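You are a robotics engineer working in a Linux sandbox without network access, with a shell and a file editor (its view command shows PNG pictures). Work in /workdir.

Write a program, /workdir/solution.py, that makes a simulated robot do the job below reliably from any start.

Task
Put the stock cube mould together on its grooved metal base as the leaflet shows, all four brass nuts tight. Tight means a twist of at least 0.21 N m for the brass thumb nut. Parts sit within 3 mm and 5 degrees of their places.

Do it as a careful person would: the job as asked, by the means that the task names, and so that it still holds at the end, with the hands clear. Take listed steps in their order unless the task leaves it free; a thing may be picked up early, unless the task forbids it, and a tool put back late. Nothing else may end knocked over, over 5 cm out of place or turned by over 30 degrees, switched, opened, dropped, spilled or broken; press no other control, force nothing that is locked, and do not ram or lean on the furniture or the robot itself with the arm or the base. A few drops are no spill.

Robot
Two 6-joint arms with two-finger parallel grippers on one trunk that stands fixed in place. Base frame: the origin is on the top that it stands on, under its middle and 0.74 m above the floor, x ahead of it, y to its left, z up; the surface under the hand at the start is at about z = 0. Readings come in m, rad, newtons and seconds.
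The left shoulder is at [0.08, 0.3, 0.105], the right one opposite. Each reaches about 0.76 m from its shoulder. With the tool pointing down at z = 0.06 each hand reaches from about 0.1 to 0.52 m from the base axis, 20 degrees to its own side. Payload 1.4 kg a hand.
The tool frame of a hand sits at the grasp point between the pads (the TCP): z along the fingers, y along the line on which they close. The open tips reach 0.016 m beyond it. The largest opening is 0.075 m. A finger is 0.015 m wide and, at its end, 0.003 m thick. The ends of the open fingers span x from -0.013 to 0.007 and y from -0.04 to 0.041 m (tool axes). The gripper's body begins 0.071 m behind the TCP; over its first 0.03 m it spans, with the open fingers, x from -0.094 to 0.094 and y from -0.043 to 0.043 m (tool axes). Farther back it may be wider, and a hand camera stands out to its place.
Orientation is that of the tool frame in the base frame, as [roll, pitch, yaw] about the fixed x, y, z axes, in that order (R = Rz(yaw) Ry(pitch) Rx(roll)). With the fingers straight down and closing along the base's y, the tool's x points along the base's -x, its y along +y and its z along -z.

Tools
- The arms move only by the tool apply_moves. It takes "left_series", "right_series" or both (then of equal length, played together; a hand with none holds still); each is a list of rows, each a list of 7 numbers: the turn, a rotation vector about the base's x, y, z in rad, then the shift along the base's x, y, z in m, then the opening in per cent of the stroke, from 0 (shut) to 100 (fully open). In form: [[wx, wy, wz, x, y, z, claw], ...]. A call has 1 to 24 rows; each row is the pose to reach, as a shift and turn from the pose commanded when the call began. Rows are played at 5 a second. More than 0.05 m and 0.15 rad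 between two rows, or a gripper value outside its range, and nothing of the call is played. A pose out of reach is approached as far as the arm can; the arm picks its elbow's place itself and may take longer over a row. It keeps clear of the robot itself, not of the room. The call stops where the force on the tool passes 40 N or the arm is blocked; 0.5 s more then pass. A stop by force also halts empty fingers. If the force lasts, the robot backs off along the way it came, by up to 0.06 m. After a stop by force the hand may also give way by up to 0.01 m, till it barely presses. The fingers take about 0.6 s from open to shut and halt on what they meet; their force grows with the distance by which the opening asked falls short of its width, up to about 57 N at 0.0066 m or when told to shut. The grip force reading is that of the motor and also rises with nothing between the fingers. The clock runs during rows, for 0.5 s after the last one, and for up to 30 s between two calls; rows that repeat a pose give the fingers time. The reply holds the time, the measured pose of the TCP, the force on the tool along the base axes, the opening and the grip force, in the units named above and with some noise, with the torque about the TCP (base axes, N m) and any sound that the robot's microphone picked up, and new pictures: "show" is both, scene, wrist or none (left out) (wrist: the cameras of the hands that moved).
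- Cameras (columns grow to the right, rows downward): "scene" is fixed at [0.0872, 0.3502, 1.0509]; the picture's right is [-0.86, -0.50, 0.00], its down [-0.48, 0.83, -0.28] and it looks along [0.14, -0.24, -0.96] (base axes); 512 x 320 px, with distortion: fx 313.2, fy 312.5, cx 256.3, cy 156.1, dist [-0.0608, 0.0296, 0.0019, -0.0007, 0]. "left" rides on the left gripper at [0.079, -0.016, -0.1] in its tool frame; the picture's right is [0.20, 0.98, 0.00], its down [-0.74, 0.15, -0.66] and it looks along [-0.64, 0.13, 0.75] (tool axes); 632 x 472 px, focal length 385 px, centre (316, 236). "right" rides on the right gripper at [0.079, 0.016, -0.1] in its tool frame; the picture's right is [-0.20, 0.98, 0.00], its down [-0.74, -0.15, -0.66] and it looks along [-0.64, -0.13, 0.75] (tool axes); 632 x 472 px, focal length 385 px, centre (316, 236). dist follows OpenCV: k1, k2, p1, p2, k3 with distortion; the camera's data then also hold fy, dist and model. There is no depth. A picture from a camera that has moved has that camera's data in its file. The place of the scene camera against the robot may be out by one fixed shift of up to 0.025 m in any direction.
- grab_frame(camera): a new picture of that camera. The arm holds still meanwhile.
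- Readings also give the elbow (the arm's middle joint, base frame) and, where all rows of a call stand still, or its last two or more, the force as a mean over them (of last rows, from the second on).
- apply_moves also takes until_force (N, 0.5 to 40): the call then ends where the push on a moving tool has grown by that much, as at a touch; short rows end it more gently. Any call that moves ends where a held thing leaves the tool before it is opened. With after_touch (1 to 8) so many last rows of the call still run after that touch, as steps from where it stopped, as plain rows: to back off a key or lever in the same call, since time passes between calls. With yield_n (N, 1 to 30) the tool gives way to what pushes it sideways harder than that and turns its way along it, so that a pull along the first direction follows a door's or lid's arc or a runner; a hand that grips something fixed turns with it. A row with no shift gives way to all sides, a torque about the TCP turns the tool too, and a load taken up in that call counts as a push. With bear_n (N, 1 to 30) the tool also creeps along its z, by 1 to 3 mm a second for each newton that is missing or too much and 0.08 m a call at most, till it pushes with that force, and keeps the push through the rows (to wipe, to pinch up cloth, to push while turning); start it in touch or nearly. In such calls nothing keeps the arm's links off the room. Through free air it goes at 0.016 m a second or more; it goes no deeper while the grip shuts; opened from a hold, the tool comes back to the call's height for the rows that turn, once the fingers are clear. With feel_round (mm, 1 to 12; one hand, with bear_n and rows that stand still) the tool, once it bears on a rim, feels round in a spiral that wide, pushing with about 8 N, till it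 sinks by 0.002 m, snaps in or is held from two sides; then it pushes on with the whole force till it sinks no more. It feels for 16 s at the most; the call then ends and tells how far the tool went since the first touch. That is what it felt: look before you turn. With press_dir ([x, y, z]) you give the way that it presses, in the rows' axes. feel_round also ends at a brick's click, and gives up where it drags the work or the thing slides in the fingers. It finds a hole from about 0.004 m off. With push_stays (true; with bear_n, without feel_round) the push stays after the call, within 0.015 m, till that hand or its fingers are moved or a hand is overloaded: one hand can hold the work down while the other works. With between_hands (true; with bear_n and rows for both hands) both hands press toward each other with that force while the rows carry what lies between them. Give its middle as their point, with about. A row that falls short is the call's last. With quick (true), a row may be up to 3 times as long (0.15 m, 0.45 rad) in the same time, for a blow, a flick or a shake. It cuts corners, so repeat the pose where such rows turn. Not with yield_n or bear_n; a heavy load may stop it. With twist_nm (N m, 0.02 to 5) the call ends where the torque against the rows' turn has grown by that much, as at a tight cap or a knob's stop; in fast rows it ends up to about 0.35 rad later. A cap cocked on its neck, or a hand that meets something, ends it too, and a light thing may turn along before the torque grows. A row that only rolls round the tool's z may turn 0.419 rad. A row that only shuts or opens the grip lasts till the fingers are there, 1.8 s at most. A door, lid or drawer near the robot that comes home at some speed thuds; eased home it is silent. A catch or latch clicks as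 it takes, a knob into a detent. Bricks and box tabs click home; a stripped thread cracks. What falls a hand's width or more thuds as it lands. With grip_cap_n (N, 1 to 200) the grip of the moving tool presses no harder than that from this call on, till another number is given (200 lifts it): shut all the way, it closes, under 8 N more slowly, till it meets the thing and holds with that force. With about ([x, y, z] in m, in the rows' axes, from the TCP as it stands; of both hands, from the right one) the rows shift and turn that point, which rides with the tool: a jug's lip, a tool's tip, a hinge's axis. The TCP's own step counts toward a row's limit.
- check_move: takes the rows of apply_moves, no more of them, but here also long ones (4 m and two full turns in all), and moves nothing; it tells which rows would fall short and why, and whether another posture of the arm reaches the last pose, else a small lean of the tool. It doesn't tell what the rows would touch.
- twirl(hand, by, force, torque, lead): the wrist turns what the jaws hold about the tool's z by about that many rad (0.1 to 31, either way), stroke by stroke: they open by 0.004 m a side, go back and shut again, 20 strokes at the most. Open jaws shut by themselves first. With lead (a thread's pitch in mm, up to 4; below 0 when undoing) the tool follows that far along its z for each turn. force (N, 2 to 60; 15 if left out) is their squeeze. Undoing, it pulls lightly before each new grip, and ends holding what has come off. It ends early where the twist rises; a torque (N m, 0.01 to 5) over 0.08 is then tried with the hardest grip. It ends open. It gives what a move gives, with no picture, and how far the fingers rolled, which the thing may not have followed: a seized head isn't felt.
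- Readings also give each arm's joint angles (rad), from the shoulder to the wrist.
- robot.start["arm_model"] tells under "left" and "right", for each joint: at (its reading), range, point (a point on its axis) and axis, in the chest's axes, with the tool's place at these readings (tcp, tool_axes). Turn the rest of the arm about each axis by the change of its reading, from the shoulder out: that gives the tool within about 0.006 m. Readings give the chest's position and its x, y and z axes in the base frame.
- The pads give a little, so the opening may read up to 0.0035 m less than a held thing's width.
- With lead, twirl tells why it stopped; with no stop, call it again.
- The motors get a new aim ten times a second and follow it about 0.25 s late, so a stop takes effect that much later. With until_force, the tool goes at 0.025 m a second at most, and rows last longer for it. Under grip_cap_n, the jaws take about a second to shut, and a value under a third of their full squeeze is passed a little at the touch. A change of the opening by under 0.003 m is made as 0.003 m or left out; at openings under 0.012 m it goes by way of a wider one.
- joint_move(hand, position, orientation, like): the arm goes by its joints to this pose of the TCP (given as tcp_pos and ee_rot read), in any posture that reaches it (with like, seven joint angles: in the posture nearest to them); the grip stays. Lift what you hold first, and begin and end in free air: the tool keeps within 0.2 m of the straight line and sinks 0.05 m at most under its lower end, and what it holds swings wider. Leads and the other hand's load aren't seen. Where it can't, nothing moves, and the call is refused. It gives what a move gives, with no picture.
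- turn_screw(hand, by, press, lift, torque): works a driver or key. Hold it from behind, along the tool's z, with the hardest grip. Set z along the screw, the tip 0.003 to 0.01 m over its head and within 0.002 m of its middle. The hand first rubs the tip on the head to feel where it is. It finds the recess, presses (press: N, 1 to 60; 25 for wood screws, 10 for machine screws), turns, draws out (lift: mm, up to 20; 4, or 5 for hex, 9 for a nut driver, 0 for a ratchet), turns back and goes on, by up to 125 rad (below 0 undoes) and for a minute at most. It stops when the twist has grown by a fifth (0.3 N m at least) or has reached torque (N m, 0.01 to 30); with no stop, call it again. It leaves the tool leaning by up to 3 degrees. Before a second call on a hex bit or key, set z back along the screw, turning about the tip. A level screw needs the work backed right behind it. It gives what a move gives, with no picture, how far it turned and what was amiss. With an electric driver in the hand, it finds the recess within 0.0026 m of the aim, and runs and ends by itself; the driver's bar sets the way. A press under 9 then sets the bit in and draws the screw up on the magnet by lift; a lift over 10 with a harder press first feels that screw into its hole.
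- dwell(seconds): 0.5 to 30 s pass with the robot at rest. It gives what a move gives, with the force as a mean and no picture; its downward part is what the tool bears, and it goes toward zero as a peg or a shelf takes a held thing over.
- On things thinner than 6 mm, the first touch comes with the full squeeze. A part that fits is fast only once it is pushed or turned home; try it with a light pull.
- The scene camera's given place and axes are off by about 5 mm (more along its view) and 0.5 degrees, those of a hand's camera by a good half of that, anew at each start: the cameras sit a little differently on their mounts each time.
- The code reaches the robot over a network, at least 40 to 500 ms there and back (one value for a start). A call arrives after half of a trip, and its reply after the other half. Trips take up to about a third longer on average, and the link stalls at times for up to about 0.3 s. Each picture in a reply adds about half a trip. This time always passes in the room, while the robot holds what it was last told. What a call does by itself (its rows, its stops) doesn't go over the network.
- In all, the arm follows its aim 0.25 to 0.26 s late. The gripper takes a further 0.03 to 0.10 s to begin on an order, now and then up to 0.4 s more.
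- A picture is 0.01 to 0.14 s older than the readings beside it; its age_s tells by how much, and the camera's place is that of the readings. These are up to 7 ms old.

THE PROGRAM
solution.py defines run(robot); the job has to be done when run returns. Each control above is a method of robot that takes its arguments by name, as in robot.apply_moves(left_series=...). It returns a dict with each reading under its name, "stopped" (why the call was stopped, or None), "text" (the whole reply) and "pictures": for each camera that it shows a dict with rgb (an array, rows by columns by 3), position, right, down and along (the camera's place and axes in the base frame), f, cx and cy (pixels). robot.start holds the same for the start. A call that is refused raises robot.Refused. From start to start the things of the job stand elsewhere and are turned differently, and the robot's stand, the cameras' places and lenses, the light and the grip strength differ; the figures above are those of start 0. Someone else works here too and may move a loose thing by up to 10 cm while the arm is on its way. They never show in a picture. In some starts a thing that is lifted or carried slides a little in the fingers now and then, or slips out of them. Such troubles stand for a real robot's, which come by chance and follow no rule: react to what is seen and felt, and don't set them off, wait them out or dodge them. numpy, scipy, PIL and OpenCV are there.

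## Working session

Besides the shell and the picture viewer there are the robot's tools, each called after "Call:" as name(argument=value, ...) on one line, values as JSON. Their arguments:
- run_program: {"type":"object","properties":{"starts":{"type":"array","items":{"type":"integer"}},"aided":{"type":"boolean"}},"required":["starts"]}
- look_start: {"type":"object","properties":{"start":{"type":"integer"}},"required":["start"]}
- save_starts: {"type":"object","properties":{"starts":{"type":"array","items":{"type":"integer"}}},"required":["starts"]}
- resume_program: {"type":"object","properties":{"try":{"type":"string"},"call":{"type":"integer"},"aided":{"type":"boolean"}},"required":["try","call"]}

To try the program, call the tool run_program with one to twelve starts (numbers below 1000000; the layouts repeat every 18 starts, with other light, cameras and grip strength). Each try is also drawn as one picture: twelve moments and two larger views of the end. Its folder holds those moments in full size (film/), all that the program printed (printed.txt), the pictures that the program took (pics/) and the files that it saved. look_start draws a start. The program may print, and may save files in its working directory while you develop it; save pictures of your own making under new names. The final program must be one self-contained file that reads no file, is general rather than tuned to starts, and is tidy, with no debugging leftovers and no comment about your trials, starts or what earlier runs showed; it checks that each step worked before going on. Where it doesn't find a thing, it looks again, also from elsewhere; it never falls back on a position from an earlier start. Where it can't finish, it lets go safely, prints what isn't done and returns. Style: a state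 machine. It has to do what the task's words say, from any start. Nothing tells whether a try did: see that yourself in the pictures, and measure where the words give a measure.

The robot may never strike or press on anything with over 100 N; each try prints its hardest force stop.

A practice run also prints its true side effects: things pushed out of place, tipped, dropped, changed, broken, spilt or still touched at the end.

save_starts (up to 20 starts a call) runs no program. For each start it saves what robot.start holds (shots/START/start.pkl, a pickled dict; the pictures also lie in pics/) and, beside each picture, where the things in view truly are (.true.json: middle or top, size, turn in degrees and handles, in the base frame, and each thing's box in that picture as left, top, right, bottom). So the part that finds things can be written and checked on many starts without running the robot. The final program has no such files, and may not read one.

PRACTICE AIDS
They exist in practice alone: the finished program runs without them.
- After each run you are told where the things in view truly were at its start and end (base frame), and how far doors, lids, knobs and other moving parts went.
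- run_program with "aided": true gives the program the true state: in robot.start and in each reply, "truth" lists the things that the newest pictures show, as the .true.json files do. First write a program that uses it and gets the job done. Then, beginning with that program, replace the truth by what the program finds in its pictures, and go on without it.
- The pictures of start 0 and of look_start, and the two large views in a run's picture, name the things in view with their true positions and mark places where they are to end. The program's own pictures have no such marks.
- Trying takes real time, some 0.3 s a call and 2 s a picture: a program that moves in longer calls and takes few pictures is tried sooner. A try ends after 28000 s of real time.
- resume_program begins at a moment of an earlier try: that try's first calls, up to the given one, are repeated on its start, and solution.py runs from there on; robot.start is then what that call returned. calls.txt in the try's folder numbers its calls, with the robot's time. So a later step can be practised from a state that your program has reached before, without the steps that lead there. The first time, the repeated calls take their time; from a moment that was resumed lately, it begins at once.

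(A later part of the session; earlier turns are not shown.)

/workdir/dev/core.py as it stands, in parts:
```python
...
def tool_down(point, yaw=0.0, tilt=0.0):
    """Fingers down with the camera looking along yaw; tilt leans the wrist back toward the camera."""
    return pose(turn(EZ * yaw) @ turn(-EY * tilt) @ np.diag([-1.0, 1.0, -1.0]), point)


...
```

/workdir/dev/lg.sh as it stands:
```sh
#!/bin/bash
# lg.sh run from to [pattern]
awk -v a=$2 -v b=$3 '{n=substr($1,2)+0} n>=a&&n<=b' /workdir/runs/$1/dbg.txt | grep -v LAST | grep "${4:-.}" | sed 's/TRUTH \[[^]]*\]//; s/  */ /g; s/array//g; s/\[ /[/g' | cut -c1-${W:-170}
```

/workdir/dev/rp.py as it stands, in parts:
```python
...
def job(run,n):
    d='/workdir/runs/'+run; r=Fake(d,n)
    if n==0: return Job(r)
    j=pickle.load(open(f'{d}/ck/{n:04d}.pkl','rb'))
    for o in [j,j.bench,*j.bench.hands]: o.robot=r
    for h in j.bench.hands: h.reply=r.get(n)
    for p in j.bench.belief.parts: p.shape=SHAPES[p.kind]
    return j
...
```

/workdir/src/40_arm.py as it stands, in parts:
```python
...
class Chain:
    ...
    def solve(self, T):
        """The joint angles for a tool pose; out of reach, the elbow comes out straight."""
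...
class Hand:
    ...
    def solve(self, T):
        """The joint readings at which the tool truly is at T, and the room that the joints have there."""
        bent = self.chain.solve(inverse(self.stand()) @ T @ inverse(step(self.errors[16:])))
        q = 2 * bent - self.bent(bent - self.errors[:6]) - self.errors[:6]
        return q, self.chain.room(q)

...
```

```bash
cd /workdir; W=190 dev/lg.sh 020_start4 133 215; echo; W=190 dev/lg.sh 020_start7 126 200
```

```text
[133] obs l OK b783:0.86 l135:0.86 0.5s F [-1.9 1. 0.5] op 18.2
[133] INSPECT long slat#13 True [-0.1 0.1 0.2 -0.7 -1.3 -3.9] inbase [-0.4 -44.3 30. ] yaw -96.0 tilt 0 [0.012, 0.048]
[133] STATE choose 1169s
[133] PLAN (2.29, 'right', 'cross slat#14', 'tilt', 0.6, ([-11. , 0. , 32.2]), 'seat', ([-75., 0., 20.])) 0.4s
[133] STATE pick 1169s
[135] travel left [-1.2 1.5 -4. -201.5 30.2 -3.6]
[137] travel right [2.4 -0.8 3.8 -50.9 43. 0.9]
[138] obs r OK c488:0.89 c97:0.88 0.4s F [-0.3 2. 1. ] op 15.2
[139] go [0.1 3.5 -5.3 -2.3 0.2 2.5] F [1.9 3.1 1. ]
[140] obs r OK c488:0.88 c83:0.84 0.5s F [-0.4 -0.5 1.2] op 15.2
[143] settle 3 [-1.3 -0.1 1.5 16.4 9. -0.7]
[144] obs r OK c516:0.89 c93:0.81 0.5s F [1.4 0.5 1.2] op 15.2
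[145] go [1.6 0.9 4.5 10.6 -9.4 -1.4] F [2.9 5.4 0.3]
[146] obs r OK c515:0.86 c79:0.86 0.4s F [2.7 4.3 1. ] op 15.2
[148] settle 2 [-1.3 -0.9 -1.7 -10.3 -1.9 0.1]
[149] obs r OK c526:0.88 c93:0.84 0.7s F [1.5 3.4 0. ] op 15.2
[150] open 0 -> 0.004 50.7 F [2.1 3.8 0.3] T [-20. -10. -10.]
[151] go [0.1 -0.1 5.2 -8.6 8.1 3.6] F [-2.1 -3.2 -2. ]
[152] obs r OK c89:0.80 | c87:0.79 1.6s F [-0.6 -0.3 -0.9] op 4.0
[152] STATE place 1202s
[153] travel right [-0.5 -0.3 -7.8 -9.4 9.7 1.8]
[154] obs r OK b487:0.84 c89:0.82 0.5s F [-0.3 0.2 0.7] op 4.0
[154] rel [0.4 1. 71.4 10.8 -8. 2.1] inbase [73.3 0.7 105. ] yaw -5.0 tilt 1 [0.091, 0.12]
[155] go [1.4 1.1 -0.3 6.5 0. 6. ] F [0. 0.7 0.5]
[156] obs r OK b575:0.83 c89:0.84 0.5s F [-0.2 -1.4 0.6] op 4.0
[156] rel [-0.4 -1.9 33.3 -6.4 -1.7 -5. ] inbase [76.4 -0. 68. ] yaw -6.0 tilt 0 [0.053, 0.082]
[157] settle 1 [0.7 0.3 1.2 7.9 -0.6 3.9]
[158] obs r OK b576:0.85 c88:0.85 0.5s F [0.8 -1.1 1.3] op 4.0
[158] rel [-0.4 -0.7 31.8 -8.4 -0.7 -2.8] inbase [74.4 -0.2 66. ] yaw -6.0 tilt 1 [0.052, 0.08]
[159] go [-0.2 -2.2 -0.9 -7.7 4.2 -3.5] F [-1.1 1. 1.5]
[160] obs r OK b593:0.79 c68:0.78 | b594:0.80 c68:0.83 0.7s F [0.3 -0.6 0.2] op 4.0
[160] rel [0.4 3.3 19. 10.6 -2. 6.3] inbase [71.4 -0.5 53. ] yaw -5.0 tilt 1 [0.039, 0.068]
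[161] settle 1 [-0. -0. 0.3 -1. 2.8 -1.4]
[162] obs r OK b583:0.81 c77:0.86 0.4s F [0.4 0. 0.8] op 4.0
[162] rel [0.3 -0.2 17.3 -0.8 -3.9 0.9] inbase [74.4 -0.2 52. ] yaw -5.0 tilt 0 [0.038, 0.066]
[163] trace [-1.7 -0.4 -9.5 -5.5 16.3 1.3] F [-4.4 -1.2 8.2] T [-70. -300. -40.] inbase [74.1 2.8 45. ] yaw -6.0 tilt 1 [0.03, 0.06] 
[164] trace [-0.4 -0.5 -0.2 -1.4 1.3 -1.2] F [1.1 0.8 3.7] T [-10. 110. 0.] inbase [74.3 0.8 34. ] yaw -5.0 tilt 0 [0.02, 0.049] 
[165] obs r OK b494:0.76 c53:0.83 | b493:0.77 c43:0.93 1.3s F [0.8 0. 2.3] op 4.0
[165] rel [1.2 0.2 -0.3 2.4 0.3 2.4] inbase [74.4 -0.2 34. ] yaw -5.0 tilt 0 [0.02, 0.049]
[167] open 0.016 -> 0.016 0.0 F [-0.1 -0.6 1.7] T [-30. 0. -60.]
[168] go [0.6 -0.6 -2.8 -2.2 5.6 0.7] F [0.3 -0.7 -1.5]
[168] STATE inspect 1248s
[169] obs r OK b679:0.82 c84:0.94 0.4s F [0. -0.3 -1.2] op 16.0
[169] INSPECT cross slat#14 True [0. 0.2 -0.1 1.2 0.6 -1.7] inbase [74.4 -0.2 34. ] yaw -5.0 tilt 0 [0.02, 0.048]
[169] STATE choose 1249s
[169] PLAN (1.68, 'left', 'cross slat#19', 'tilt', 0.5, ([-9.7, 0. , 33. ]), 'seat', ([-45., 0., 20.])) 0.3s
[169] STATE pick 1250s
[170] travel right [-2.3 -0.2 -0.9 165.9 41.5 1.6]
[171] travel left [1.8 -0.8 1. 8. 1.1 5.2]
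[172] obs l OK c514:0.92 c99:0.90 0.4s F [0.2 0.9 0.6] op 15.2
[173] go [-1.2 1.2 1.6 -2.3 2.7 3.4] F [0. 0.4 1.3]
[174] obs l OK c563:0.92 c109:0.90 0.7s F [0.3 0.9 0.8] op 15.2
[175] go [0.6 0.9 -0.7 3. -1.8 -3.5] F [-1.1 -0.4 1.8]
[176] obs l OK c556:0.90 c101:0.87 0.4s F [-1.4 -0.7 1.3] op 15.2
[177] settle 1 [0.2 -0.3 0.3 3.5 -3.5 -7.7]
[178] obs l OK c546:0.91 c96:0.90 0.4s F [-0.7 -0.4 1.2] op 15.2
[179] open 0 -> 0.004 51.7 F [0.4 -0.1 2. ] T [40. 80. -10.]
[180] go [-0.3 -0. 1.7 2.4 4.7 -4.8] F [0. -0.1 -1.5]
[181] obs l OK c84:0.77 | c84:0.76 0.9s F [0.2 -0.5 -1. ] op 4.0
[181] STATE place 1270s
[182] travel left [-1. -1. -0.4 27.7 20.4 5.8]
[183] obs l OK b917:0.83 c84:0.83 1.1s F [-1.7 3. -0.7] op 4.0
[183] rel [1.4 -0. 63.8 -26.5 -18.6 -6.8] inbase [44.4 -1.4 98. ] yaw -6.0 tilt 2 [0.083, 0.114]
[184] go [-1.2 -0.3 2.3 2.3 0.5 0. ] F [0.4 -1.6 1.6]
[185] obs l OK b918:0.84 c84:0.90 0.6s F [0.2 -0.6 0.1] op 4.0
[185] rel [1.3 -0. 30.7 -3.9 2. 0.5] inbase [44.4 -1.4 65. ] yaw -5.0 tilt 0 [0.051, 0.079]
[186] settle 1 [-0.7 0. -1.4 5.7 1.5 -2.8]
[187] obs l OK b930:0.84 c84:0.90 0.4s F [1.6 -0.8 0. ] op 4.0
[187] rel [0.4 0.2 33.8 -4.2 1.7 2.7] inbase [44.4 -1.4 68. ] yaw -5.0 tilt 0 [0.054, 0.082]
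[188] go [-3.7 4.4 -10.4 27.3 25. -4. ] F [4.5 -6.5 3.3]
[189] obs l OK b856:0.85 c80:0.88 0.5s F [1.7 -2.9 2.1] op 4.0
[189] rel [4.6 -4.7 27.9 -24.4 -29. 3.9] inbase [48.9 3.1 63. ] yaw -5.0 tilt 2 [0.047, 0.078]
[192] settle 3 [-2.1 3.1 -8. 23.1 20.7 -3.3]
[193] obs l OK b863:0.82 c77:0.90 0.5s F [-0.1 0.5 5.2] op 4.0
[193] rel [3.5 -4.7 27.5 -24.2 -21.4 2.6] inbase [49.1 1.1 62. ] yaw -5.0 tilt 2 [0.047, 0.078]
[196] settle 3 [-2.3 3.5 -7.6 13.6 11.9 -3.1]
[197] obs l OK b863:0.83 c78:0.88 0.5s F [-0.8 0.1 10. ] op 4.0
[197] rel [3.4 -4.6 27.3 -16.9 -11.7 2.7] inbase [49.1 1.1 62. ] yaw -5.0 tilt 1 [0.047, 0.077]
[200] settle 3 [-1.9 3.1 -7.7 22.7 14.4 -5.2]
[201] trace [-4.5 2.7 -20.7 11.3 26.3 4.9] F [-2.5 1.3 24.8] T [-10. 270. 30.] inbase [48.7 5.1 62. ] yaw -6.0 tilt 1 [0.048, 0.076] 
[202] trace [-5.6 1.4 -21.1 6.8 41.4 -4.6] F [-2.3 -0.3 21.2] T [0. 300. 10.] inbase [48.8 4.1 62. ] yaw -5.0 tilt 1 [0.047, 0.077] 
[203] obs l OK b844:0.59 c72:0.51 | b842:0.85 c75:0.88 0.8s F [-2.3 0.7 20.9] op 4.0
[203] rel [6. -4.5 27.5 -16. -28.7 -2.2] inbase [48.8 4.1 62. ] yaw -5.0 tilt 1 [0.047, 0.076]
[204] go [-5.2 4.2 4.7 6.6 17.4 -0.7] F [-2.8 2.3 13.4]
[205] obs l OK b844:0.84 c75:0.88 0.5s F [-3.7 3. 12.6] op 4.0
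[205] rel [5.9 -4.3 27.5 -5.4 -16.5 1.2] inbase [48.8 4.1 62. ] yaw -5.0 tilt 0 [0.048, 0.076]
[208] settle 3 [9.7 -5.8 15.3 -25.1 -58.9 -0.2]
[209] obs l OK b926:0.71 c77:0.87 | b927:0.72 c78:0.88 0.8s F [-1.5 -0.4 3.3] op 4.0
[209] rel [-11.9 1.2 16.8 11.3 65.5 -4.2] inbase [43.8 -14.5 52. ] yaw -6.0 tilt 4 [0.034, 0.07]
[212] settle 3 [8.4 -3.2 4. -17.7 -28.4 -1.6]
[213] obs l FAIL b970:0.48 c82:0.88 | b973:0.53 c82:0.89 | b970:0.48 c83:0.90 | b980:0.46 c82:0.88 | b965:0.53 c82:0.88 3.5s F [-2.6 -2.8 -1. ] op 4.2
[213] rel [-9.5 3.1 29. 15.2 29.2 2.2] inbase [42.7 -13.6 63. ] yaw -5.0 tilt 2 [0.046, 0.079]
[214] obs l OK c82:0.89 0.5s F [-1.6 -4.1 -2.2] op 4.2
[214] rel [-10.8 1.8 27.5 17.8 34. 2.4] inbase [42.7 -13.6 63. ] yaw -5.0 tilt 2 [0.046, 0.079]
[214] SETBACK the base isn't where it was
[214] STATE recover 1375s
[215] open 0 -> 0.0042 51.1 F [-1. -3.2 -2.3] T [-130. 130. -150.]

[126] obs r OK b741:0.87 l131:0.87 0.6s F [0.8 0.5 -1.4] op 18.2
[126] INSPECT long slat#10 True [-0.2 -0.1 0.1 4.8 -0.5 0.3] inbase [1.4 -44.2 30. ] yaw -97.0 tilt 0 [0.012, 0.048]
[126] STATE choose 1143s
[126] PLAN (1.55, 'right', 'cross slat#14', 'tilt', 0.4, ([-8.2, 0. , 33.7]), 'seat', ([-75., 0., 20.])) 0.8s
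[126] STATE pick 1143s
[127] travel right [-0.1 1. 1.7 -9.1 16.9 -3.2]
[128] obs r OK c474:0.50 c77:0.53 | c440:0.79 c74:0.91 0.6s F [1. -0.7 1. ] op 15.2
[129] go [3.6 -7.5 -0. 0.3 -2.7 5.2] F [3.3 2.2 1.1]
[130] obs r OK c578:0.43 c126:0.30 | c528:0.68 c97:0.62 | c524:0.68 c97:0.62 | c528:0.68 c98:0.63 1.1s F [-0.4 -1. -0.6] op 15.2
[131] go [2.1 -5. 2.4 1.2 -5. 7. ] F [6. 5.1 0.1]
[132] obs r OK c513:0.56 c94:0.52 | c511:0.61 c97:0.56 | c550:0.89 c74:0.87 2.6s F [3.5 2.5 0.1] op 15.2
[134] settle 2 [-1.2 0.2 0.1 -19.1 34. 9.5]
[135] obs r OK c476:0.87 c67:0.92 0.7s F [0.6 0.1 1.1] op 15.2
[138] settle 3 [2.6 -0.1 4.3 3.4 8.9 -1.2]
[139] open 0 -> 0.0042 50.0 F [4. 3.3 3.8] T [-100. 170. -20.]
[140] go [0.2 -0.2 -4.6 -40.7 56.5 0.7] F [-4.1 -1.7 -0.9]
[141] obs r OK c76:0.94 0.4s F [-3.7 -2.5 -1.2] op 4.2
[141] STATE place 1169s
[142] travel right [1.1 -0.9 -1.3 0.2 -2.7 0.6]
[143] obs r OK b692:0.86 c76:0.83 0.6s F [-0.1 0. 1.1] op 4.2
[143] rel [-1.8 1.4 64.3 1. 4. -0.4] inbase [73.7 -1. 98. ] yaw -6.0 tilt 0 [0.084, 0.112]
[144] go [-0. -0.9 0.1 -1.7 -0.4 1.8] F [-0.4 0.2 1.6]
[145] obs r OK b644:0.86 c76:0.86 0.5s F [-1.4 0.7 1.4] op 4.2
[145] rel [-0.1 1.4 32.9 1.5 1.6 -1.5] inbase [74.5 0.1 67. ] yaw -7.0 tilt 0 [0.053, 0.081]
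[147] settle 2 [-0.3 -0.7 0.6 -0.7 -1.2 -2.8]
[148] obs r OK b649:0.86 c76:0.86 0.5s F [1.4 0.6 0.9] op 4.2
[148] rel [-0. 1. 32. 0.2 3.4 2.9] inbase [74.5 0.1 66. ] yaw -6.0 tilt 0 [0.052, 0.08]
[149] go [-1.1 -0.7 0.7 -0.8 2.6 -3. ] F [-0.8 0.3 0.6]
[150] obs r OK b605:0.83 c65:0.84 0.7s F [-0.1 0.6 1.1] op 4.2
[150] rel [1.1 1.1 17.2 2.8 -2. 4.6] inbase [74.4 1.1 51. ] yaw -6.0 tilt 1 [0.037, 0.066]
[152] settle 2 [0.1 -0.5 1.3 -2.1 5.1 -4.3]
[153] obs r OK b606:0.78 c63:0.83 | b605:0.78 c63:0.84 0.6s F [1.6 -0.3 0.2] op 4.2
[153] rel [-0.3 0.7 16.2 4.5 -1.6 4.9] inbase [74.7 -0.9 50. ] yaw -6.0 tilt 1 [0.036, 0.064]
[156] settle 3 [0.1 -0.4 1.5 -3.1 3.7 -4.3]
[157] obs r OK b606:0.80 c62:0.84 1.0s F [1.2 0.4 -0.4] op 4.2
[157] rel [-0.2 0.7 16.2 4.3 -1.5 5.1] inbase [74.7 -0.9 50. ] yaw -6.0 tilt 1 [0.036, 0.065]
[160] settle 3 [0.1 -0.4 1.6 -2.9 2.9 -4.5]
[161] trace [-1.5 0.5 -8.6 1.2 11.3 2.7] F [-0.6 1. 6.3] T [-40. 140. 30.] inbase [75.3 2.2 43. ] yaw -7.0 tilt 1 [0.028, 0.058] 
[162] trace [0.5 0.7 -3.4 3.2 0. 1.5] F [-1.3 -0.4 5.3] T [-20. 110. 10.] inbase [76.7 -0.7 38. ] yaw -7.0 tilt 0 [0.024, 0.052] 
[163] obs r OK b538:0.67 c60:0.86 | b536:0.67 c58:0.87 | b538:0.67 c54:0.90 | b533:0.67 c56:0.86 | b535:0.67 c60:0.86 1.9s F [-1. -0.6 5. ] op 4.2
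[163] rel [0.5 -0.8 3.9 0. 2.9 -0.8] inbase [76.7 -0.7 38. ] yaw -7.0 tilt 0 [0.024, 0.052]
[164] go [-1. -1. -2.1 -0.3 11.6 -1. ] F [0.5 -0.1 -1.1]
[165] obs r OK b637:0.50 c76:0.79 | b637:0.50 c76:0.81 | b638:0.50 c76:0.87 | b637:0.50 c76:0.79 | b635:0.50 c76:0.79 2.7s F [1. 0.7 -1.4] op 4.2
[165] rel [0.5 1.1 34.1 0.1 -9.6 1.7] inbase [74.5 0.1 69. ] yaw -6.0 tilt 1 [0.054, 0.083]
[166] settle 1 [0.4 -0.3 -0.2 1.9 2.4 0.5]
[167] obs r OK b642:0.52 c76:0.80 | b641:0.51 c76:0.81 | b644:0.52 c76:0.88 | b641:0.52 c76:0.80 | b641:0.52 c76:0.80 1.9s F [-1.7 0.7 -0.7] op 4.2
[167] rel [2.6 0.2 31.9 -0.5 -22.9 6. ] inbase [74.7 -0.9 68. ] yaw -7.0 tilt 0 [0.054, 0.082]
[170] settle 3 [1.7 0.6 -0.4 1.6 0.7 6.3]
[171] obs r OK b656:0.64 c77:0.94 | b657:0.65 c77:0.94 | b656:0.64 c77:0.94 | b658:0.65 c77:0.94 | b657:0.65 c77:0.94 1.9s F [1.9 -0.5 1.2] op 4.2
[171] rel [-1.4 -0.6 32.6 0.5 2.1 -4.8] inbase [76.1 -4.8 69. ] yaw -7.0 tilt 1 [0.054, 0.084]
[172] settle 1 [-1. 0.3 -0.2 -1.7 8.6 5.4]
[173] go [0.5 0.3 -1.6 -0.9 2.6 -1.9] F [0.3 -0.2 0.4]
[174] obs r OK b629:0.62 c73:0.94 | b629:0.62 c73:0.95 | b626:0.62 c75:0.93 | b627:0.62 c73:0.94 | b628:0.62 c73:0.94 1.5s F [-0.5 -0.1 1.3] op 4.2
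[174] rel [-0.2 -0.2 19.8 2.8 -1.9 1.6] inbase [74.9 -2.9 56. ] yaw -7.0 tilt 1 [0.042, 0.071]
[175] settle 1 [-0.3 0.3 -1.4 -2.5 3.9 -1.4]
[176] obs r OK b629:0.62 c72:0.94 | b629:0.62 c71:0.94 | b628:0.62 c71:0.94 | b629:0.62 c72:0.94 | b629:0.62 c72:0.94 1.3s F [0.8 -0.3 1.4] op 4.2
[176] rel [0.5 -0.1 19.3 3.4 -3.3 1.3] inbase [74.9 -2.9 56. ] yaw -7.0 tilt 1 [0.041, 0.071]
[177] trace [-2.3 0.4 -10.1 -2.4 16.1 0.8] F [-0.4 -0.2 10.7] T [-20. -60. -40.] inbase [74.5 0.1 47. ] yaw -7.0 tilt 0 [0.033, 0.062] 
[178] trace [-4.4 0.6 -8.2 3.9 24.1 1.7] F [-3.2 -0.3 7.4] T [-50. -200. 20.] inbase [75.3 2.2 46. ] yaw -7.0 tilt 1 [0.031, 0.06] 
[179] obs r OK b565:0.62 c60:0.94 | b565:0.62 c60:0.94 | b564:0.62 c61:0.92 | b565:0.62 c61:0.94 | b566:0.62 c61:0.94 2.0s F [-1.6 0.2 7.1] op 4.2
[179] rel [4.1 -0.6 9.2 -3. -29. -1.5] inbase [75.3 2.2 46. ] yaw -7.0 tilt 1 [0.031, 0.06]
[180] go [-1. 0.7 1.6 2.4 -5.7 2.4] F [0. 0.7 -2.3]
[181] obs r OK b637:0.63 c77:0.93 | b633:0.63 c77:0.94 | b636:0.63 c78:0.94 | b637:0.63 c77:0.93 | b633:0.62 c77:0.93 1.8s F [0.2 0.5 -2.5] op 4.2
[181] rel [0.5 -0.3 30.5 -1.4 8. -2. ] inbase [74.8 -1.9 67. ] yaw -7.0 tilt 1 [0.052, 0.082]
[184] settle 3 [0.3 0.1 -2.2 -4.3 4. 3.6]
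[185] obs r OK b674:0.66 c77:0.93 | b675:0.66 c77:0.93 | b675:0.66 c78:0.94 | b677:0.66 c77:0.93 | b674:0.66 c77:0.93 1.8s F [-0.6 1.5 0. ] op 4.2
[185] rel [-0.4 0.5 35.4 6.6 -1.9 -3. ] inbase [74.9 -2.9 72. ] yaw -7.0 tilt 1 [0.057, 0.087]
[186] settle 1 [0.9 -0.6 0.8 -9.3 -9.4 2.8]
[187] obs r OK b685:0.63 c77:0.93 | b685:0.63 c77:0.93 | b685:0.63 c78:0.93 | b686:0.63 c77:0.93 | b685:0.63 c77:0.93 1.8s F [-0.7 0.8 0. ] op 4.2
[187] rel [-1.1 0.7 32.2 7.4 10.8 -2.3] inbase [74. -4. 69.] yaw -7.0 tilt 1 [0.053, 0.084]
[188] go [-0.5 -0. -1.8 -3.9 5.2 2.9] F [-0.5 -1.7 1.7]
[189] obs r OK b623:0.61 c74:0.94 | b623:0.61 c74:0.94 | b623:0.61 c73:0.94 | b621:0.61 c74:0.94 | b622:0.61 c74:0.94 1.5s F [0.6 0. 0. ] op 4.2
[189] rel [1.2 -0.3 20.1 5.9 -5.5 -3.9] inbase [74.8 -1.9 57. ] yaw -7.0 tilt 1 [0.042, 0.071]
[192] settle 3 [-1. 0.6 -2.1 -3.5 7.1 4. ]
[193] obs r OK b623:0.61 c74:0.93 | b623:0.61 c74:0.93 | b623:0.61 c74:0.93 | b623:0.61 c74:0.93 | b623:0.61 c74:0.93 2.4s F [-0.8 -0.7 0.5] op 4.2
[193] rel [1.3 -0.3 20.1 4.7 -6. -3.8] inbase [74.8 -1.9 57. ] yaw -7.0 tilt 1 [0.042, 0.071]
[194] settle 1 [-0.2 0.5 -0.8 -3.4 4.3 3.6]
[195] obs r OK b623:0.61 c72:0.95 | b622:0.61 c72:0.94 | b623:0.61 c72:0.94 | b623:0.61 c72:0.95 | b621:0.61 c72:0.95 1.5s F [-0.2 -0.3 0.7] op 4.2
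[195] rel [0.8 -0.4 19.1 4.3 -4.4 -3.8] inbase [75.8 -1.8 56. ] yaw -7.0 tilt 1 [0.041, 0.07]
[196] trace [-5.1 0.5 -7.8 -0.2 30.9 2.4] F [0. -0.7 5.3] T [-40. 70. -20.] inbase [75.2 3.2 45. ] yaw -7.0 tilt 1 [0.03, 0.06] 
[197] trace [-6.1 0.3 -9.6 5.1 30.2 1.3] F [-0.7 -0.4 7.8] T [-70. -140. -70.] inbase [75.1 4.2 47. ] yaw -7.0 tilt 1 [0.032, 0.062] 
[198] obs r OK b567:0.52 c58:0.91 | b569:0.52 c58:0.93 | b569:0.52 c58:0.93 | b579:0.54 c62:0.91 | b568:0.52 c58:0.91 1.4s F [-2.1 -1.1 6.4] op 4.2
[198] rel [7.4 -0.4 10.4 -3.6 -31.4 -2. ] inbase [75.1 4.2 47. ] yaw -7.0 tilt 1 [0.032, 0.062]
[199] go [0.3 -0.3 -1.9 3.5 6.4 0.9] F [0.5 0.5 -1.3]
[200] obs r OK b646:0.63 c77:0.93 | b678:0.63 c78:0.94 | b646:0.63 c78:0.94 | b681:0.62 c77:0.93 | b678:0.63 c77:0.93 2.0s F [0.5 -1.1 -2.1] op 4.2
[200] rel [-0.4 0.2 34.5 -1.8 -4.5 -1. ] inbase [75. -3.9 71. ] yaw -7.0 tilt 0 [0.057, 0.086]
```

```bash
cd /workdir; cat dev/tw.py; python3 dev/tw.py 020_start2 020_start6 020_start9 020_start11 020_start12 | cut -c1-220 | head -60
```

```text
import sys,re,numpy as np
for r in sys.argv[1:]:
    L=open(f'/workdir/runs/{r}/dbg.txt').read().split('\n'); on=False; out=[]; ly=None
    tz=lambda t:float(re.search(r' T \[(.*?)\]',t).group(1).split()[2])
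    for i,l in enumerate(L):
        if 'STATE' in l: on='tighten' in l
        if not on: continue
        if 'STROKES' in l: out.append('\n'+' '.join(l.split()[:1]+l.split()[2:5]))
        if 'open 0 ->' in l:
            t=L[i+1]
            if 'trace' in t: out.append(f"g{float(l.split()[5]):.0f}:"+('S'+re.search(r'row (\d+)',t).group(1) if 'torque grew' in t else f'{tz(t):.0f}'))
        if 'PROVE' in l: out.append(f"{l.split()[4]}:{tz(l):.0f}")
        if 'SETBACK' in l: out.append('SETBACK')
        m=re.search(r'yaw (\S+)',l)
        if m and m.group(1)!=ly: ly=m.group(1); out.append(f'<{ly[:-2]}>')
    print(r,' '.join(out))
020_start2 
[834] right tilt 0.5 <-79> g53:20 <155> g53:20 <28> g53:10 <-98> g53:180 <137> g53:S7 3:100 <114> 11:270 32:290 <113> 
[874] left tilt 0.2 <130> g53:90 <3> g53:S23 5:140 <-120> 18:320 43:310 <-122> 
[902] left tilt 0.0 g53:S3 0:140 3:370 16:510 
[916] left tilt 0.0 g52:50 g53:S12 5:100 8:240 16:340 41:560 67:410 95:480 154:570 221:550 287:570 374:520 453:340 537:300 617:180 677:240 731:450 777:580
020_start6 
[888] right tilt 0.0 g51:30 g51:110 g51:430 g51:S3 4:70 20:120 51:130 
[927] right tilt 0.2 <-91> g51:70 <143> g51:40 <17> g51:S19 5:150 <-76> 8:240 30:390 <-77> 
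[954] right tilt 0.0 <-127> g51:90 <111> g51:130 <-9> g51:S19 4:120 <-100> 23:170 38:360 <-102> 
[980] right tilt 0.1 g51:S3 1:30
020_start9 
[921] left tilt 0.0 <-18> g60:90 <-141> g60:20 <96> g60:90 <-29> g60:S7 3:40 <-62> 22:160 47:170 <-63> 
[954] left tilt 0.0 g60:130 g60:S16 4:90 6:260 10:470 
[974] left tilt 0.0 <81> g60:100 <-41> g60:140 <-160> g60:310 <82> g60:S3 4:190 <84> 11:320 34:320 <82> 
[1006] left tilt 0.0 g60:50 g60:0 g60:S21 4:80 10:220 23:260 44:430 72:450 102:390 162:520 222:560 290:630 370:570 455:440 538:330 632:50 692:130 744:310 797:430
020_start11 
[946] left tilt 0.0 <-154> g52:30 <84> g52:130 <-35> g53:S5 4:130 <-48> 18:210 42:210 <-50> 
[973] left tilt 0.0 <49> g52:60 <-74> g52:90 <163> g52:150 <40> SETBACK 
[997] left tilt 0.0 g52:300 <-81> g51:S3 3:110 <-90> 11:190 31:280 <-92> 
[1020] left tilt 0.2 <-35> g52:10 SETBACK 
[1034] left tilt 0.2 <-152> g52:170 <86> g52:S20 3:100 <-18> 6:220 30:360 <-20> 
[1054] left tilt 0.0 <-166> g52:60 <73> g52:40 <-51> g52:100 <-174> g52:S6 2:30 <171> 5:220 19:410 40:370 66:420 93:410 <168> 153:460 213:550 287:480 <163> 373:320 458:270 540:80 <162> 614:90 669:300 711:450 767:580
020_start12 
[949] left tilt 0.0 g57:50 g57:S19 5:100 12:150 37:190 
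[970] left tilt 0.3 <91> g58:90 <-35> g57:170 <-168> g57:S10 3:100 <150> 16:230 39:290 <148> 
[996] right tilt 0.0 <144> g57:0 <21> g57:40 <-104> g57:200 <132> g57:S3 2:90 <128> 11:200 29:230 <126> 
[1035] right tilt 0.3 g57:40 g57:S10 4:90 10:200 33:270 65:310 91:310 120:330 193:300 261:290 332:350 402:340 470:340 541:370 612:370 678:350 748:360 817:370
```

```bash
cd /workdir; n=$(grep -n "PLAN.*lid" runs/020_start9/dbg.txt | sed 's/.*:\[\([0-9]*\)\].*/\1/'); W=190 dev/lg.sh 020_start9 $n $((n+36)) | grep -v "go \[\|travel"; grep -h "INSPECT lid" runs/019*/dbg.txt runs/020*/dbg.txt | sed 's/TRUTH \[[^]]*\]//; s/  */ /g'
```

```text
[293] obs l OK b1186:0.90 c92:0.96 0.8s F [-0.9 -0.3 -1.3] op 16.0
[293] INSPECT cross slat#14 True [-0. -0.1 -0. -1.2 -1.2 5.6] inbase [75. 0.6 34. ] yaw -91.0 tilt 0 [0.02, 0.048]
[293] STATE choose 1504s
[293] PLAN (0.36, 'right', 'lid#1', 'tilt', 0.0, ([0., 0., 32.]), 'seat', ([0., 0., 41.])) 0.1s
[293] STATE pick 1504s
[298] obs r OK l110:0.79 | l110:0.79 0.7s F [4. 2.1 0.4] op 34.2
[300] obs r OK l101:0.72 | l101:0.76 0.6s F [0.4 -1.1 1.1] op 34.2
[302] obs r OK l100:0.72 | l99:0.75 0.6s F [0.4 1. 1.7] op 34.2
[303] open 0 -> 0.0157 60.0 F [-1.1 0. 3. ] T [-20. 300. -80.]
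[305] obs r OK l89:0.86 0.8s F [0.9 1.1 -3.1] op 15.7
[305] STATE place 1529s
[307] obs r OK b395:0.90 l89:0.57 | b397:0.91 l88:0.61 | b396:0.90 l87:0.88 1.3s F [0.2 2.9 -1.3] op 15.7
[307] rel [-38.7 -56.5 51.9 -10.3 -16.5 -7.8] inbase [39.1 55.4 110. ] yaw 178.0 tilt 2 [0.089, 0.131]
[309] obs r OK b406:0.86 l88:0.89 0.5s F [0.4 -0.8 -1.6] op 15.7
[309] rel [-39.7 56.8 48.4 105.9 -31.7 -2.4] inbase [40.9 -54.6 106. ] yaw 178.0 tilt 6 [0.078, 0.133]
[311] obs r OK b38:0.80 l87:0.90 | b38:0.82 l87:0.90 0.5s F [-2.3 -2. -2.4] op 15.7
[311] rel [1.9 7.3 46.9 42.9 -17.2 -0.8] inbase [-0.8 -7. 105. ] yaw 178.0 tilt 2 [0.083, 0.127]
[313] obs r OK b147:0.90 l87:0.80 0.4s F [1.5 3. -1.2] op 15.7
[313] rel [-1.4 -0.4 7.9 -5.6 1. 1.6] inbase [2. 0.1 66. ] yaw 179.0 tilt 1 [0.047, 0.085]
[314] settle 1 [0.5 0.1 -0.4 -5.6 6.5 -1.3]
[315] obs r OK b106:0.85 l87:0.92 0.1s F [2.2 3.1 -0.4] op 15.7
[315] rel [-0.1 -0.4 11.9 4.5 -7.6 3.4] inbase [1. 0. 70.] yaw 179.0 tilt 1 [0.051, 0.09]
[316] trace [1.9 0.7 -0.1 -0. -4.2 -3.1] F [1.8 2.9 3.2] T [200. 70. -20.] inbase [2. 0.1 59. ] yaw 179.0 tilt 1 [0.041, 0.078] 
[317] obs r OK b142:0.91 l87:0.80 | b142:0.92 l87:0.89 1.3s F [1.6 1.9 3.5] op 15.7
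[317] rel [-1.5 -0.5 0.5 2.8 2.1 1.9] inbase [2. 0.1 59. ] yaw 179.0 tilt 1 [0.041, 0.078]
[319] open 0.034 -> 0.0336 0.1 F [-0.1 0.6 0.1] T [-10. -10. 10.]
[320] STATE inspect 1579s
[322] obs r OK b334:0.87 l112:0.86 0.5s F [1.5 2.3 0.5] op 33.6
[322] INSPECT lid#1 True [-1.8 -0.1 0.1 1.2 0.6 0.7] inbase [2. 0.1 59. ] yaw 179.0 tilt 0 [0.041, 0.076]
[322] STATE choose 1583s
[322] PLAN (0.6, 'right', 'bar#5', 'tilt', 0.1, ([-1.6, 0. , 19.9]), 'seat', ([60., 0., 54.])) 0.7s
[322] STATE pick 1584s
[324] obs r OK b109:0.96 0.4s F [0.2 0.7 0.4] op 39.7
[326] obs r OK b119:0.94 0.4s F [0. -0.2 1.7] op 39.7
[328] obs r OK b122:0.93 0.5s F [0.6 -0.5 1. ] op 39.7
[329] open 0 -> 0.023 61.0 F [-1.4 -0.2 0.3] T [0. 30. 0.]
[331] INSPECT lid#1 True [ 0.8 0.8 -0.7 12.9 2.5 -3.9] inbase [ 1.2 -1.9 59. ] yaw -95.0 tilt 0 [0.041, 0.076]
[314] INSPECT lid#1 True [-0.4 0.2 -1.1 -0.8 -4.6 4.1] inbase [ 1.8 -1.3 59. ] yaw -80.0 tilt 0 [0.041, 0.076]
[370] INSPECT lid#1 True [-0. -0.5 -0.5 9.6 0.8 -1.3] inbase [ 0.1 1. 59. ] yaw -83.0 tilt 0 [0.041, 0.076]
[410] INSPECT lid#1 True [-0.2 0.4 -0.8 -2.2 4.1 2.4] inbase [ 1.1 -0.9 59. ] yaw 85.0 tilt 0 [0.041, 0.076]
[376] INSPECT lid#1 True [-1.5 -0.8 -0.5 -4.2 -1.9 2.4] inbase [-1. -1. 59.] yaw -87.0 tilt 0 [0.041, 0.076]
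[386] INSPECT lid#1 True [ 0.5 0.9 -0.6 -0.3 4.6 -2.3] inbase [ 1. -2. 59.] yaw -88.0 tilt 0 [0.041, 0.076]
[463] INSPECT lid#1 True [-1.2 -0.5 0.1 0.2 3. 0.6] inbase [-2. -0.1 59. ] yaw -92.0 tilt 0 [0.041, 0.076]
[365] INSPECT lid#1 True [ 0. 0.4 -0.4 2.2 6. 5.1] inbase [ 2. -1. 59.] yaw -89.0 tilt 0 [0.041, 0.076]
[435] INSPECT lid#1 True [ 0.2 0.1 -0.4 -0.9 3.4 4. ] inbase [ 1. -1. 59.] yaw -89.0 tilt 0 [0.041, 0.076]
[322] INSPECT lid#1 True [-1.8 -0.1 0.1 1.2 0.6 0.7] inbase [ 2. 0.1 59. ] yaw 179.0 tilt 0 [0.041, 0.076]
```

```bash
cd /workdir; grep "PLAN\|SETBACK" runs/020_start8/dbg.txt | cut -c1-170 | head -14; grep -h "SETBACK" runs/019*/dbg.txt runs/020_start{2,5,6,9,11,12}/dbg.txt | sed 's/^\[[0-9]*\]//' | cut -c1-250 | sort | uniq -c | sort -rn | head -30; cat > /tmp/t.py <<'E'
import sys; sys.path.insert(0,'/workdir/dev')
from rp import *
import glob
ck=sorted(glob.glob('/workdir/runs/020_start8/ck/*.pkl'))
j=job('020_start8',int(ck[1][-8:-4])); b=j.bench; h=b.hands[0]
print(h.chain.foot,h.chain.range, h.chain.lengths*1000,h.chain.shoulder*1000,h.chain.reach*1000)
np.set_printoptions(precision=2)
for tilt in (-0.4,-0.2,0,0.2,0.4,0.6,1.0,1.57):
    print('tilt',tilt)
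    for z in (0.03,0.08,0.13,0.16,0.2):
        rs=[r for r in np.arange(0.05,0.75,0.01) if h.solve(tool_down(h.chain.foot+(r,0,z),0,tilt))[1]>0.03]
        print('  z',z,(round(min(rs),2),round(max(rs),2)) if rs else None,end='')
    print()
E
OMP_NUM_THREADS=1 python3 /tmp/t.py | sed 's/np.float64//g'
```

```text
[87] PLAN (0.3, 'left', 'long slat#10', 'tilt', 0.0, array([ 0.,  0., 36.]), 'seat', array([  0., -45.,  12.])) 14.7s
[153] PLAN (0.36, 'left', 'long slat#11', 'tilt', 0.0, array([ 0.,  0., 36.]), 'seat', array([  0., -15.,  12.])) 14.4s
[201] PLAN (0.6, 'left', 'long slat#12', 'tilt', 0.0, array([ 0.,  0., 36.]), 'seat', array([ 0., 15., 12.])) 8.2s
[268] PLAN (3.52, 'left', 'long slat#13', 'tilt', 0.4, array([36.2,  0. , 34.7]), 'RELAY', array([  0., -45.,   7.])) 14.6s
[278] SETBACK the left arm can't reach [0.1 0.4 0.1]
[279] SETBACK the left arm can't reach [0.1 0.4 0.1]
[280] SETBACK the left arm can't reach [0.1 0.4 0.1]
[281] SETBACK the left arm can't reach [0.1 0.4 0.1]
[282] SETBACK the left arm can't reach [0.1 0.4 0.1]
[283] SETBACK the left arm can't reach [0.1 0.4 0.1]
[284] SETBACK the left arm can't reach [0.1 0.4 0.1]
[285] SETBACK the left arm can't reach [0.1 0.4 0.1]
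[286] SETBACK the left arm can't reach [0.1 0.4 0.1]
[287] SETBACK the left arm can't reach [0.1 0.4 0.1]
     23  SETBACK the nut doesn't get tight
      5  SETBACK the left arm was stopped: row 2 (row 2: the arm would meet the robot's body; short by 0.014 m and 0.035 rad)
      3  SETBACK the bar doesn't go home
      2  SETBACK the right arm was stopped: row 2 (row 2: the arm would meet the robot's body; short by 0.004 m and 0.0 rad)
      2  SETBACK the right arm was stopped: row 1 (row 1: the arm would meet the robot's body; short by 0.019 m and 0.0 rad)
      2  SETBACK the nut isn't where it was
      2  SETBACK the long slat doesn't go home
      2  SETBACK the left arm was stopped: row 2 (row 2: the arm would meet the robot's body; short by 0.013 m and 0.035 rad)
      1  SETBACK the right arm was stopped: row 1 (row 1: the arm would meet the robot's body; short by 0.021 m and 0.035 rad)
      1  SETBACK the right arm was stopped: row 1 (row 1: the arm would meet the robot's body; short by 0.02 m and 0.017 rad)
      1  SETBACK the right arm was stopped: row 1 (row 1: the arm would meet the robot's body; short by 0.018 m and 0.0 rad)
      1  SETBACK the right arm was stopped: row 1 (row 1: the arm would meet the robot's body; short by 0.014 m and 0.052 rad)
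      1  SETBACK the right arm was stopped: row 1 (row 1: the arm would meet the robot's body; short by 0.003 m and 0.017 rad)
      1  SETBACK the nut doesn't show on its stud
      1  SETBACK the left arm was stopped: stopped in row 6 (left hand): the held thing left the tool; the commanded pose is now the measured one
      1  SETBACK the left arm was stopped: stopped in row 4 (left hand): the held thing left the tool; the commanded pose is now the measured one
      1  SETBACK the left arm was stopped: stopped in row 2 (left hand): the held thing left the tool; the commanded pose is now the measured one
      1  SETBACK the left arm was stopped: row 2 (row 2: the arm would meet the robot's body; short by 0.01 m and 0.0 rad)
      1  SETBACK the left arm was stopped: row 2 (row 2: the arm would meet the robot's body; short by 0.009 m and 0.0 rad)
      1  SETBACK the left arm was stopped: row 2 (row 2: the arm would meet the robot's body; short by 0.003 m and 0.0 rad)
      1  SETBACK the left arm was stopped: row 12 (row 12: the arm would meet the robot's body; short by 0.004 m and 0.017 rad)
      1  SETBACK the left arm was stopped: row 1 (row 1: the arm would meet the robot's body; short by 0.021 m and 0.017 rad)
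      1  SETBACK the left arm was stopped: row 1 (row 1: the arm would meet the robot's body; short by 0.02 m and 0.017 rad)
      1  SETBACK the left arm was stopped: row 1 (row 1: the arm would meet the robot's body; short by 0.02 m and 0.0 rad)
      1  SETBACK the left arm was stopped: row 1 (row 1: the arm would meet the robot's body; short by 0.015 m and 0.017 rad)
      1  SETBACK the left arm was stopped: row 1 (row 1: the arm would meet the robot's body; short by 0.015 m and 0.0 rad)
      1  SETBACK the left arm was stopped: row 1 (row 1: the arm would meet the robot's body; short by 0.004 m and 0.0 rad)
      1  SETBACK the left arm was stopped: row 1 (row 1: joint 4 at its end (1 is at the shoulder); short by 0.015 m and 0.035 rad)
      1  SETBACK the left arm was stopped: row 1 (row 1: joint 4 at its end (1 is at the shoulder); short by 0.01 m and 0.017 rad)
      1  SETBACK the left arm was stopped: row 1 (row 1: joint 4 at its end (1 is at the shoulder); short by 0.009 m and 0.035 rad)
[0.1 0.3 0. ] [[-2.6  3. ]
 [-1.5  2.1]
 [ 0.   3.1]
 [-1.5  1.5]
 [ 0.   3.1]
 [-2.1  2.1]] [264.  252.2  73.9] [ 20.  105.2] [ 44.1  -0.  166.4]
tilt -0.4
  z 0.03 ((0.05), (0.33))  z 0.08 ((0.05), (0.27))  z 0.13 None  z 0.16 None  z 0.2 None
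tilt -0.2
  z 0.03 ((0.05), (0.4))  z 0.08 ((0.05), (0.35))  z 0.13 ((0.1), (0.27))  z 0.16 None  z 0.2 None
tilt 0
  z 0.03 ((0.05), (0.45))  z 0.08 ((0.05), (0.43))  z 0.13 ((0.07), (0.38))  z 0.16 ((0.12), (0.33))  z 0.2 None
tilt 0.2
  z 0.03 ((0.05), (0.5))  z 0.08 ((0.05), (0.48))  z 0.13 ((0.06), (0.45))  z 0.16 ((0.09), (0.43))  z 0.2 ((0.15), (0.37))
tilt 0.4
  z 0.03 ((0.05), (0.55))  z 0.08 ((0.05), (0.53))  z 0.13 ((0.05), (0.5))  z 0.16 ((0.07), (0.48))  z 0.2 ((0.1), (0.45))
tilt 0.6
  z 0.03 ((0.08), (0.6))  z 0.08 ((0.06), (0.58))  z 0.13 ((0.06), (0.56))  z 0.16 ((0.06), (0.54))  z 0.2 ((0.07), (0.51))
tilt 1.0
  z 0.03 ((0.18), (0.69))  z 0.08 ((0.16), (0.68))  z 0.13 ((0.12), (0.66))  z 0.16 ((0.12), (0.65))  z 0.2 ((0.12), (0.63))
tilt 1.57
  z 0.03 ((0.51), (0.74))  z 0.08 ((0.41), (0.74))  z 0.13 ((0.32), (0.74))  z 0.16 ((0.24), (0.74))  z 0.2 ((0.22), (0.74))
```

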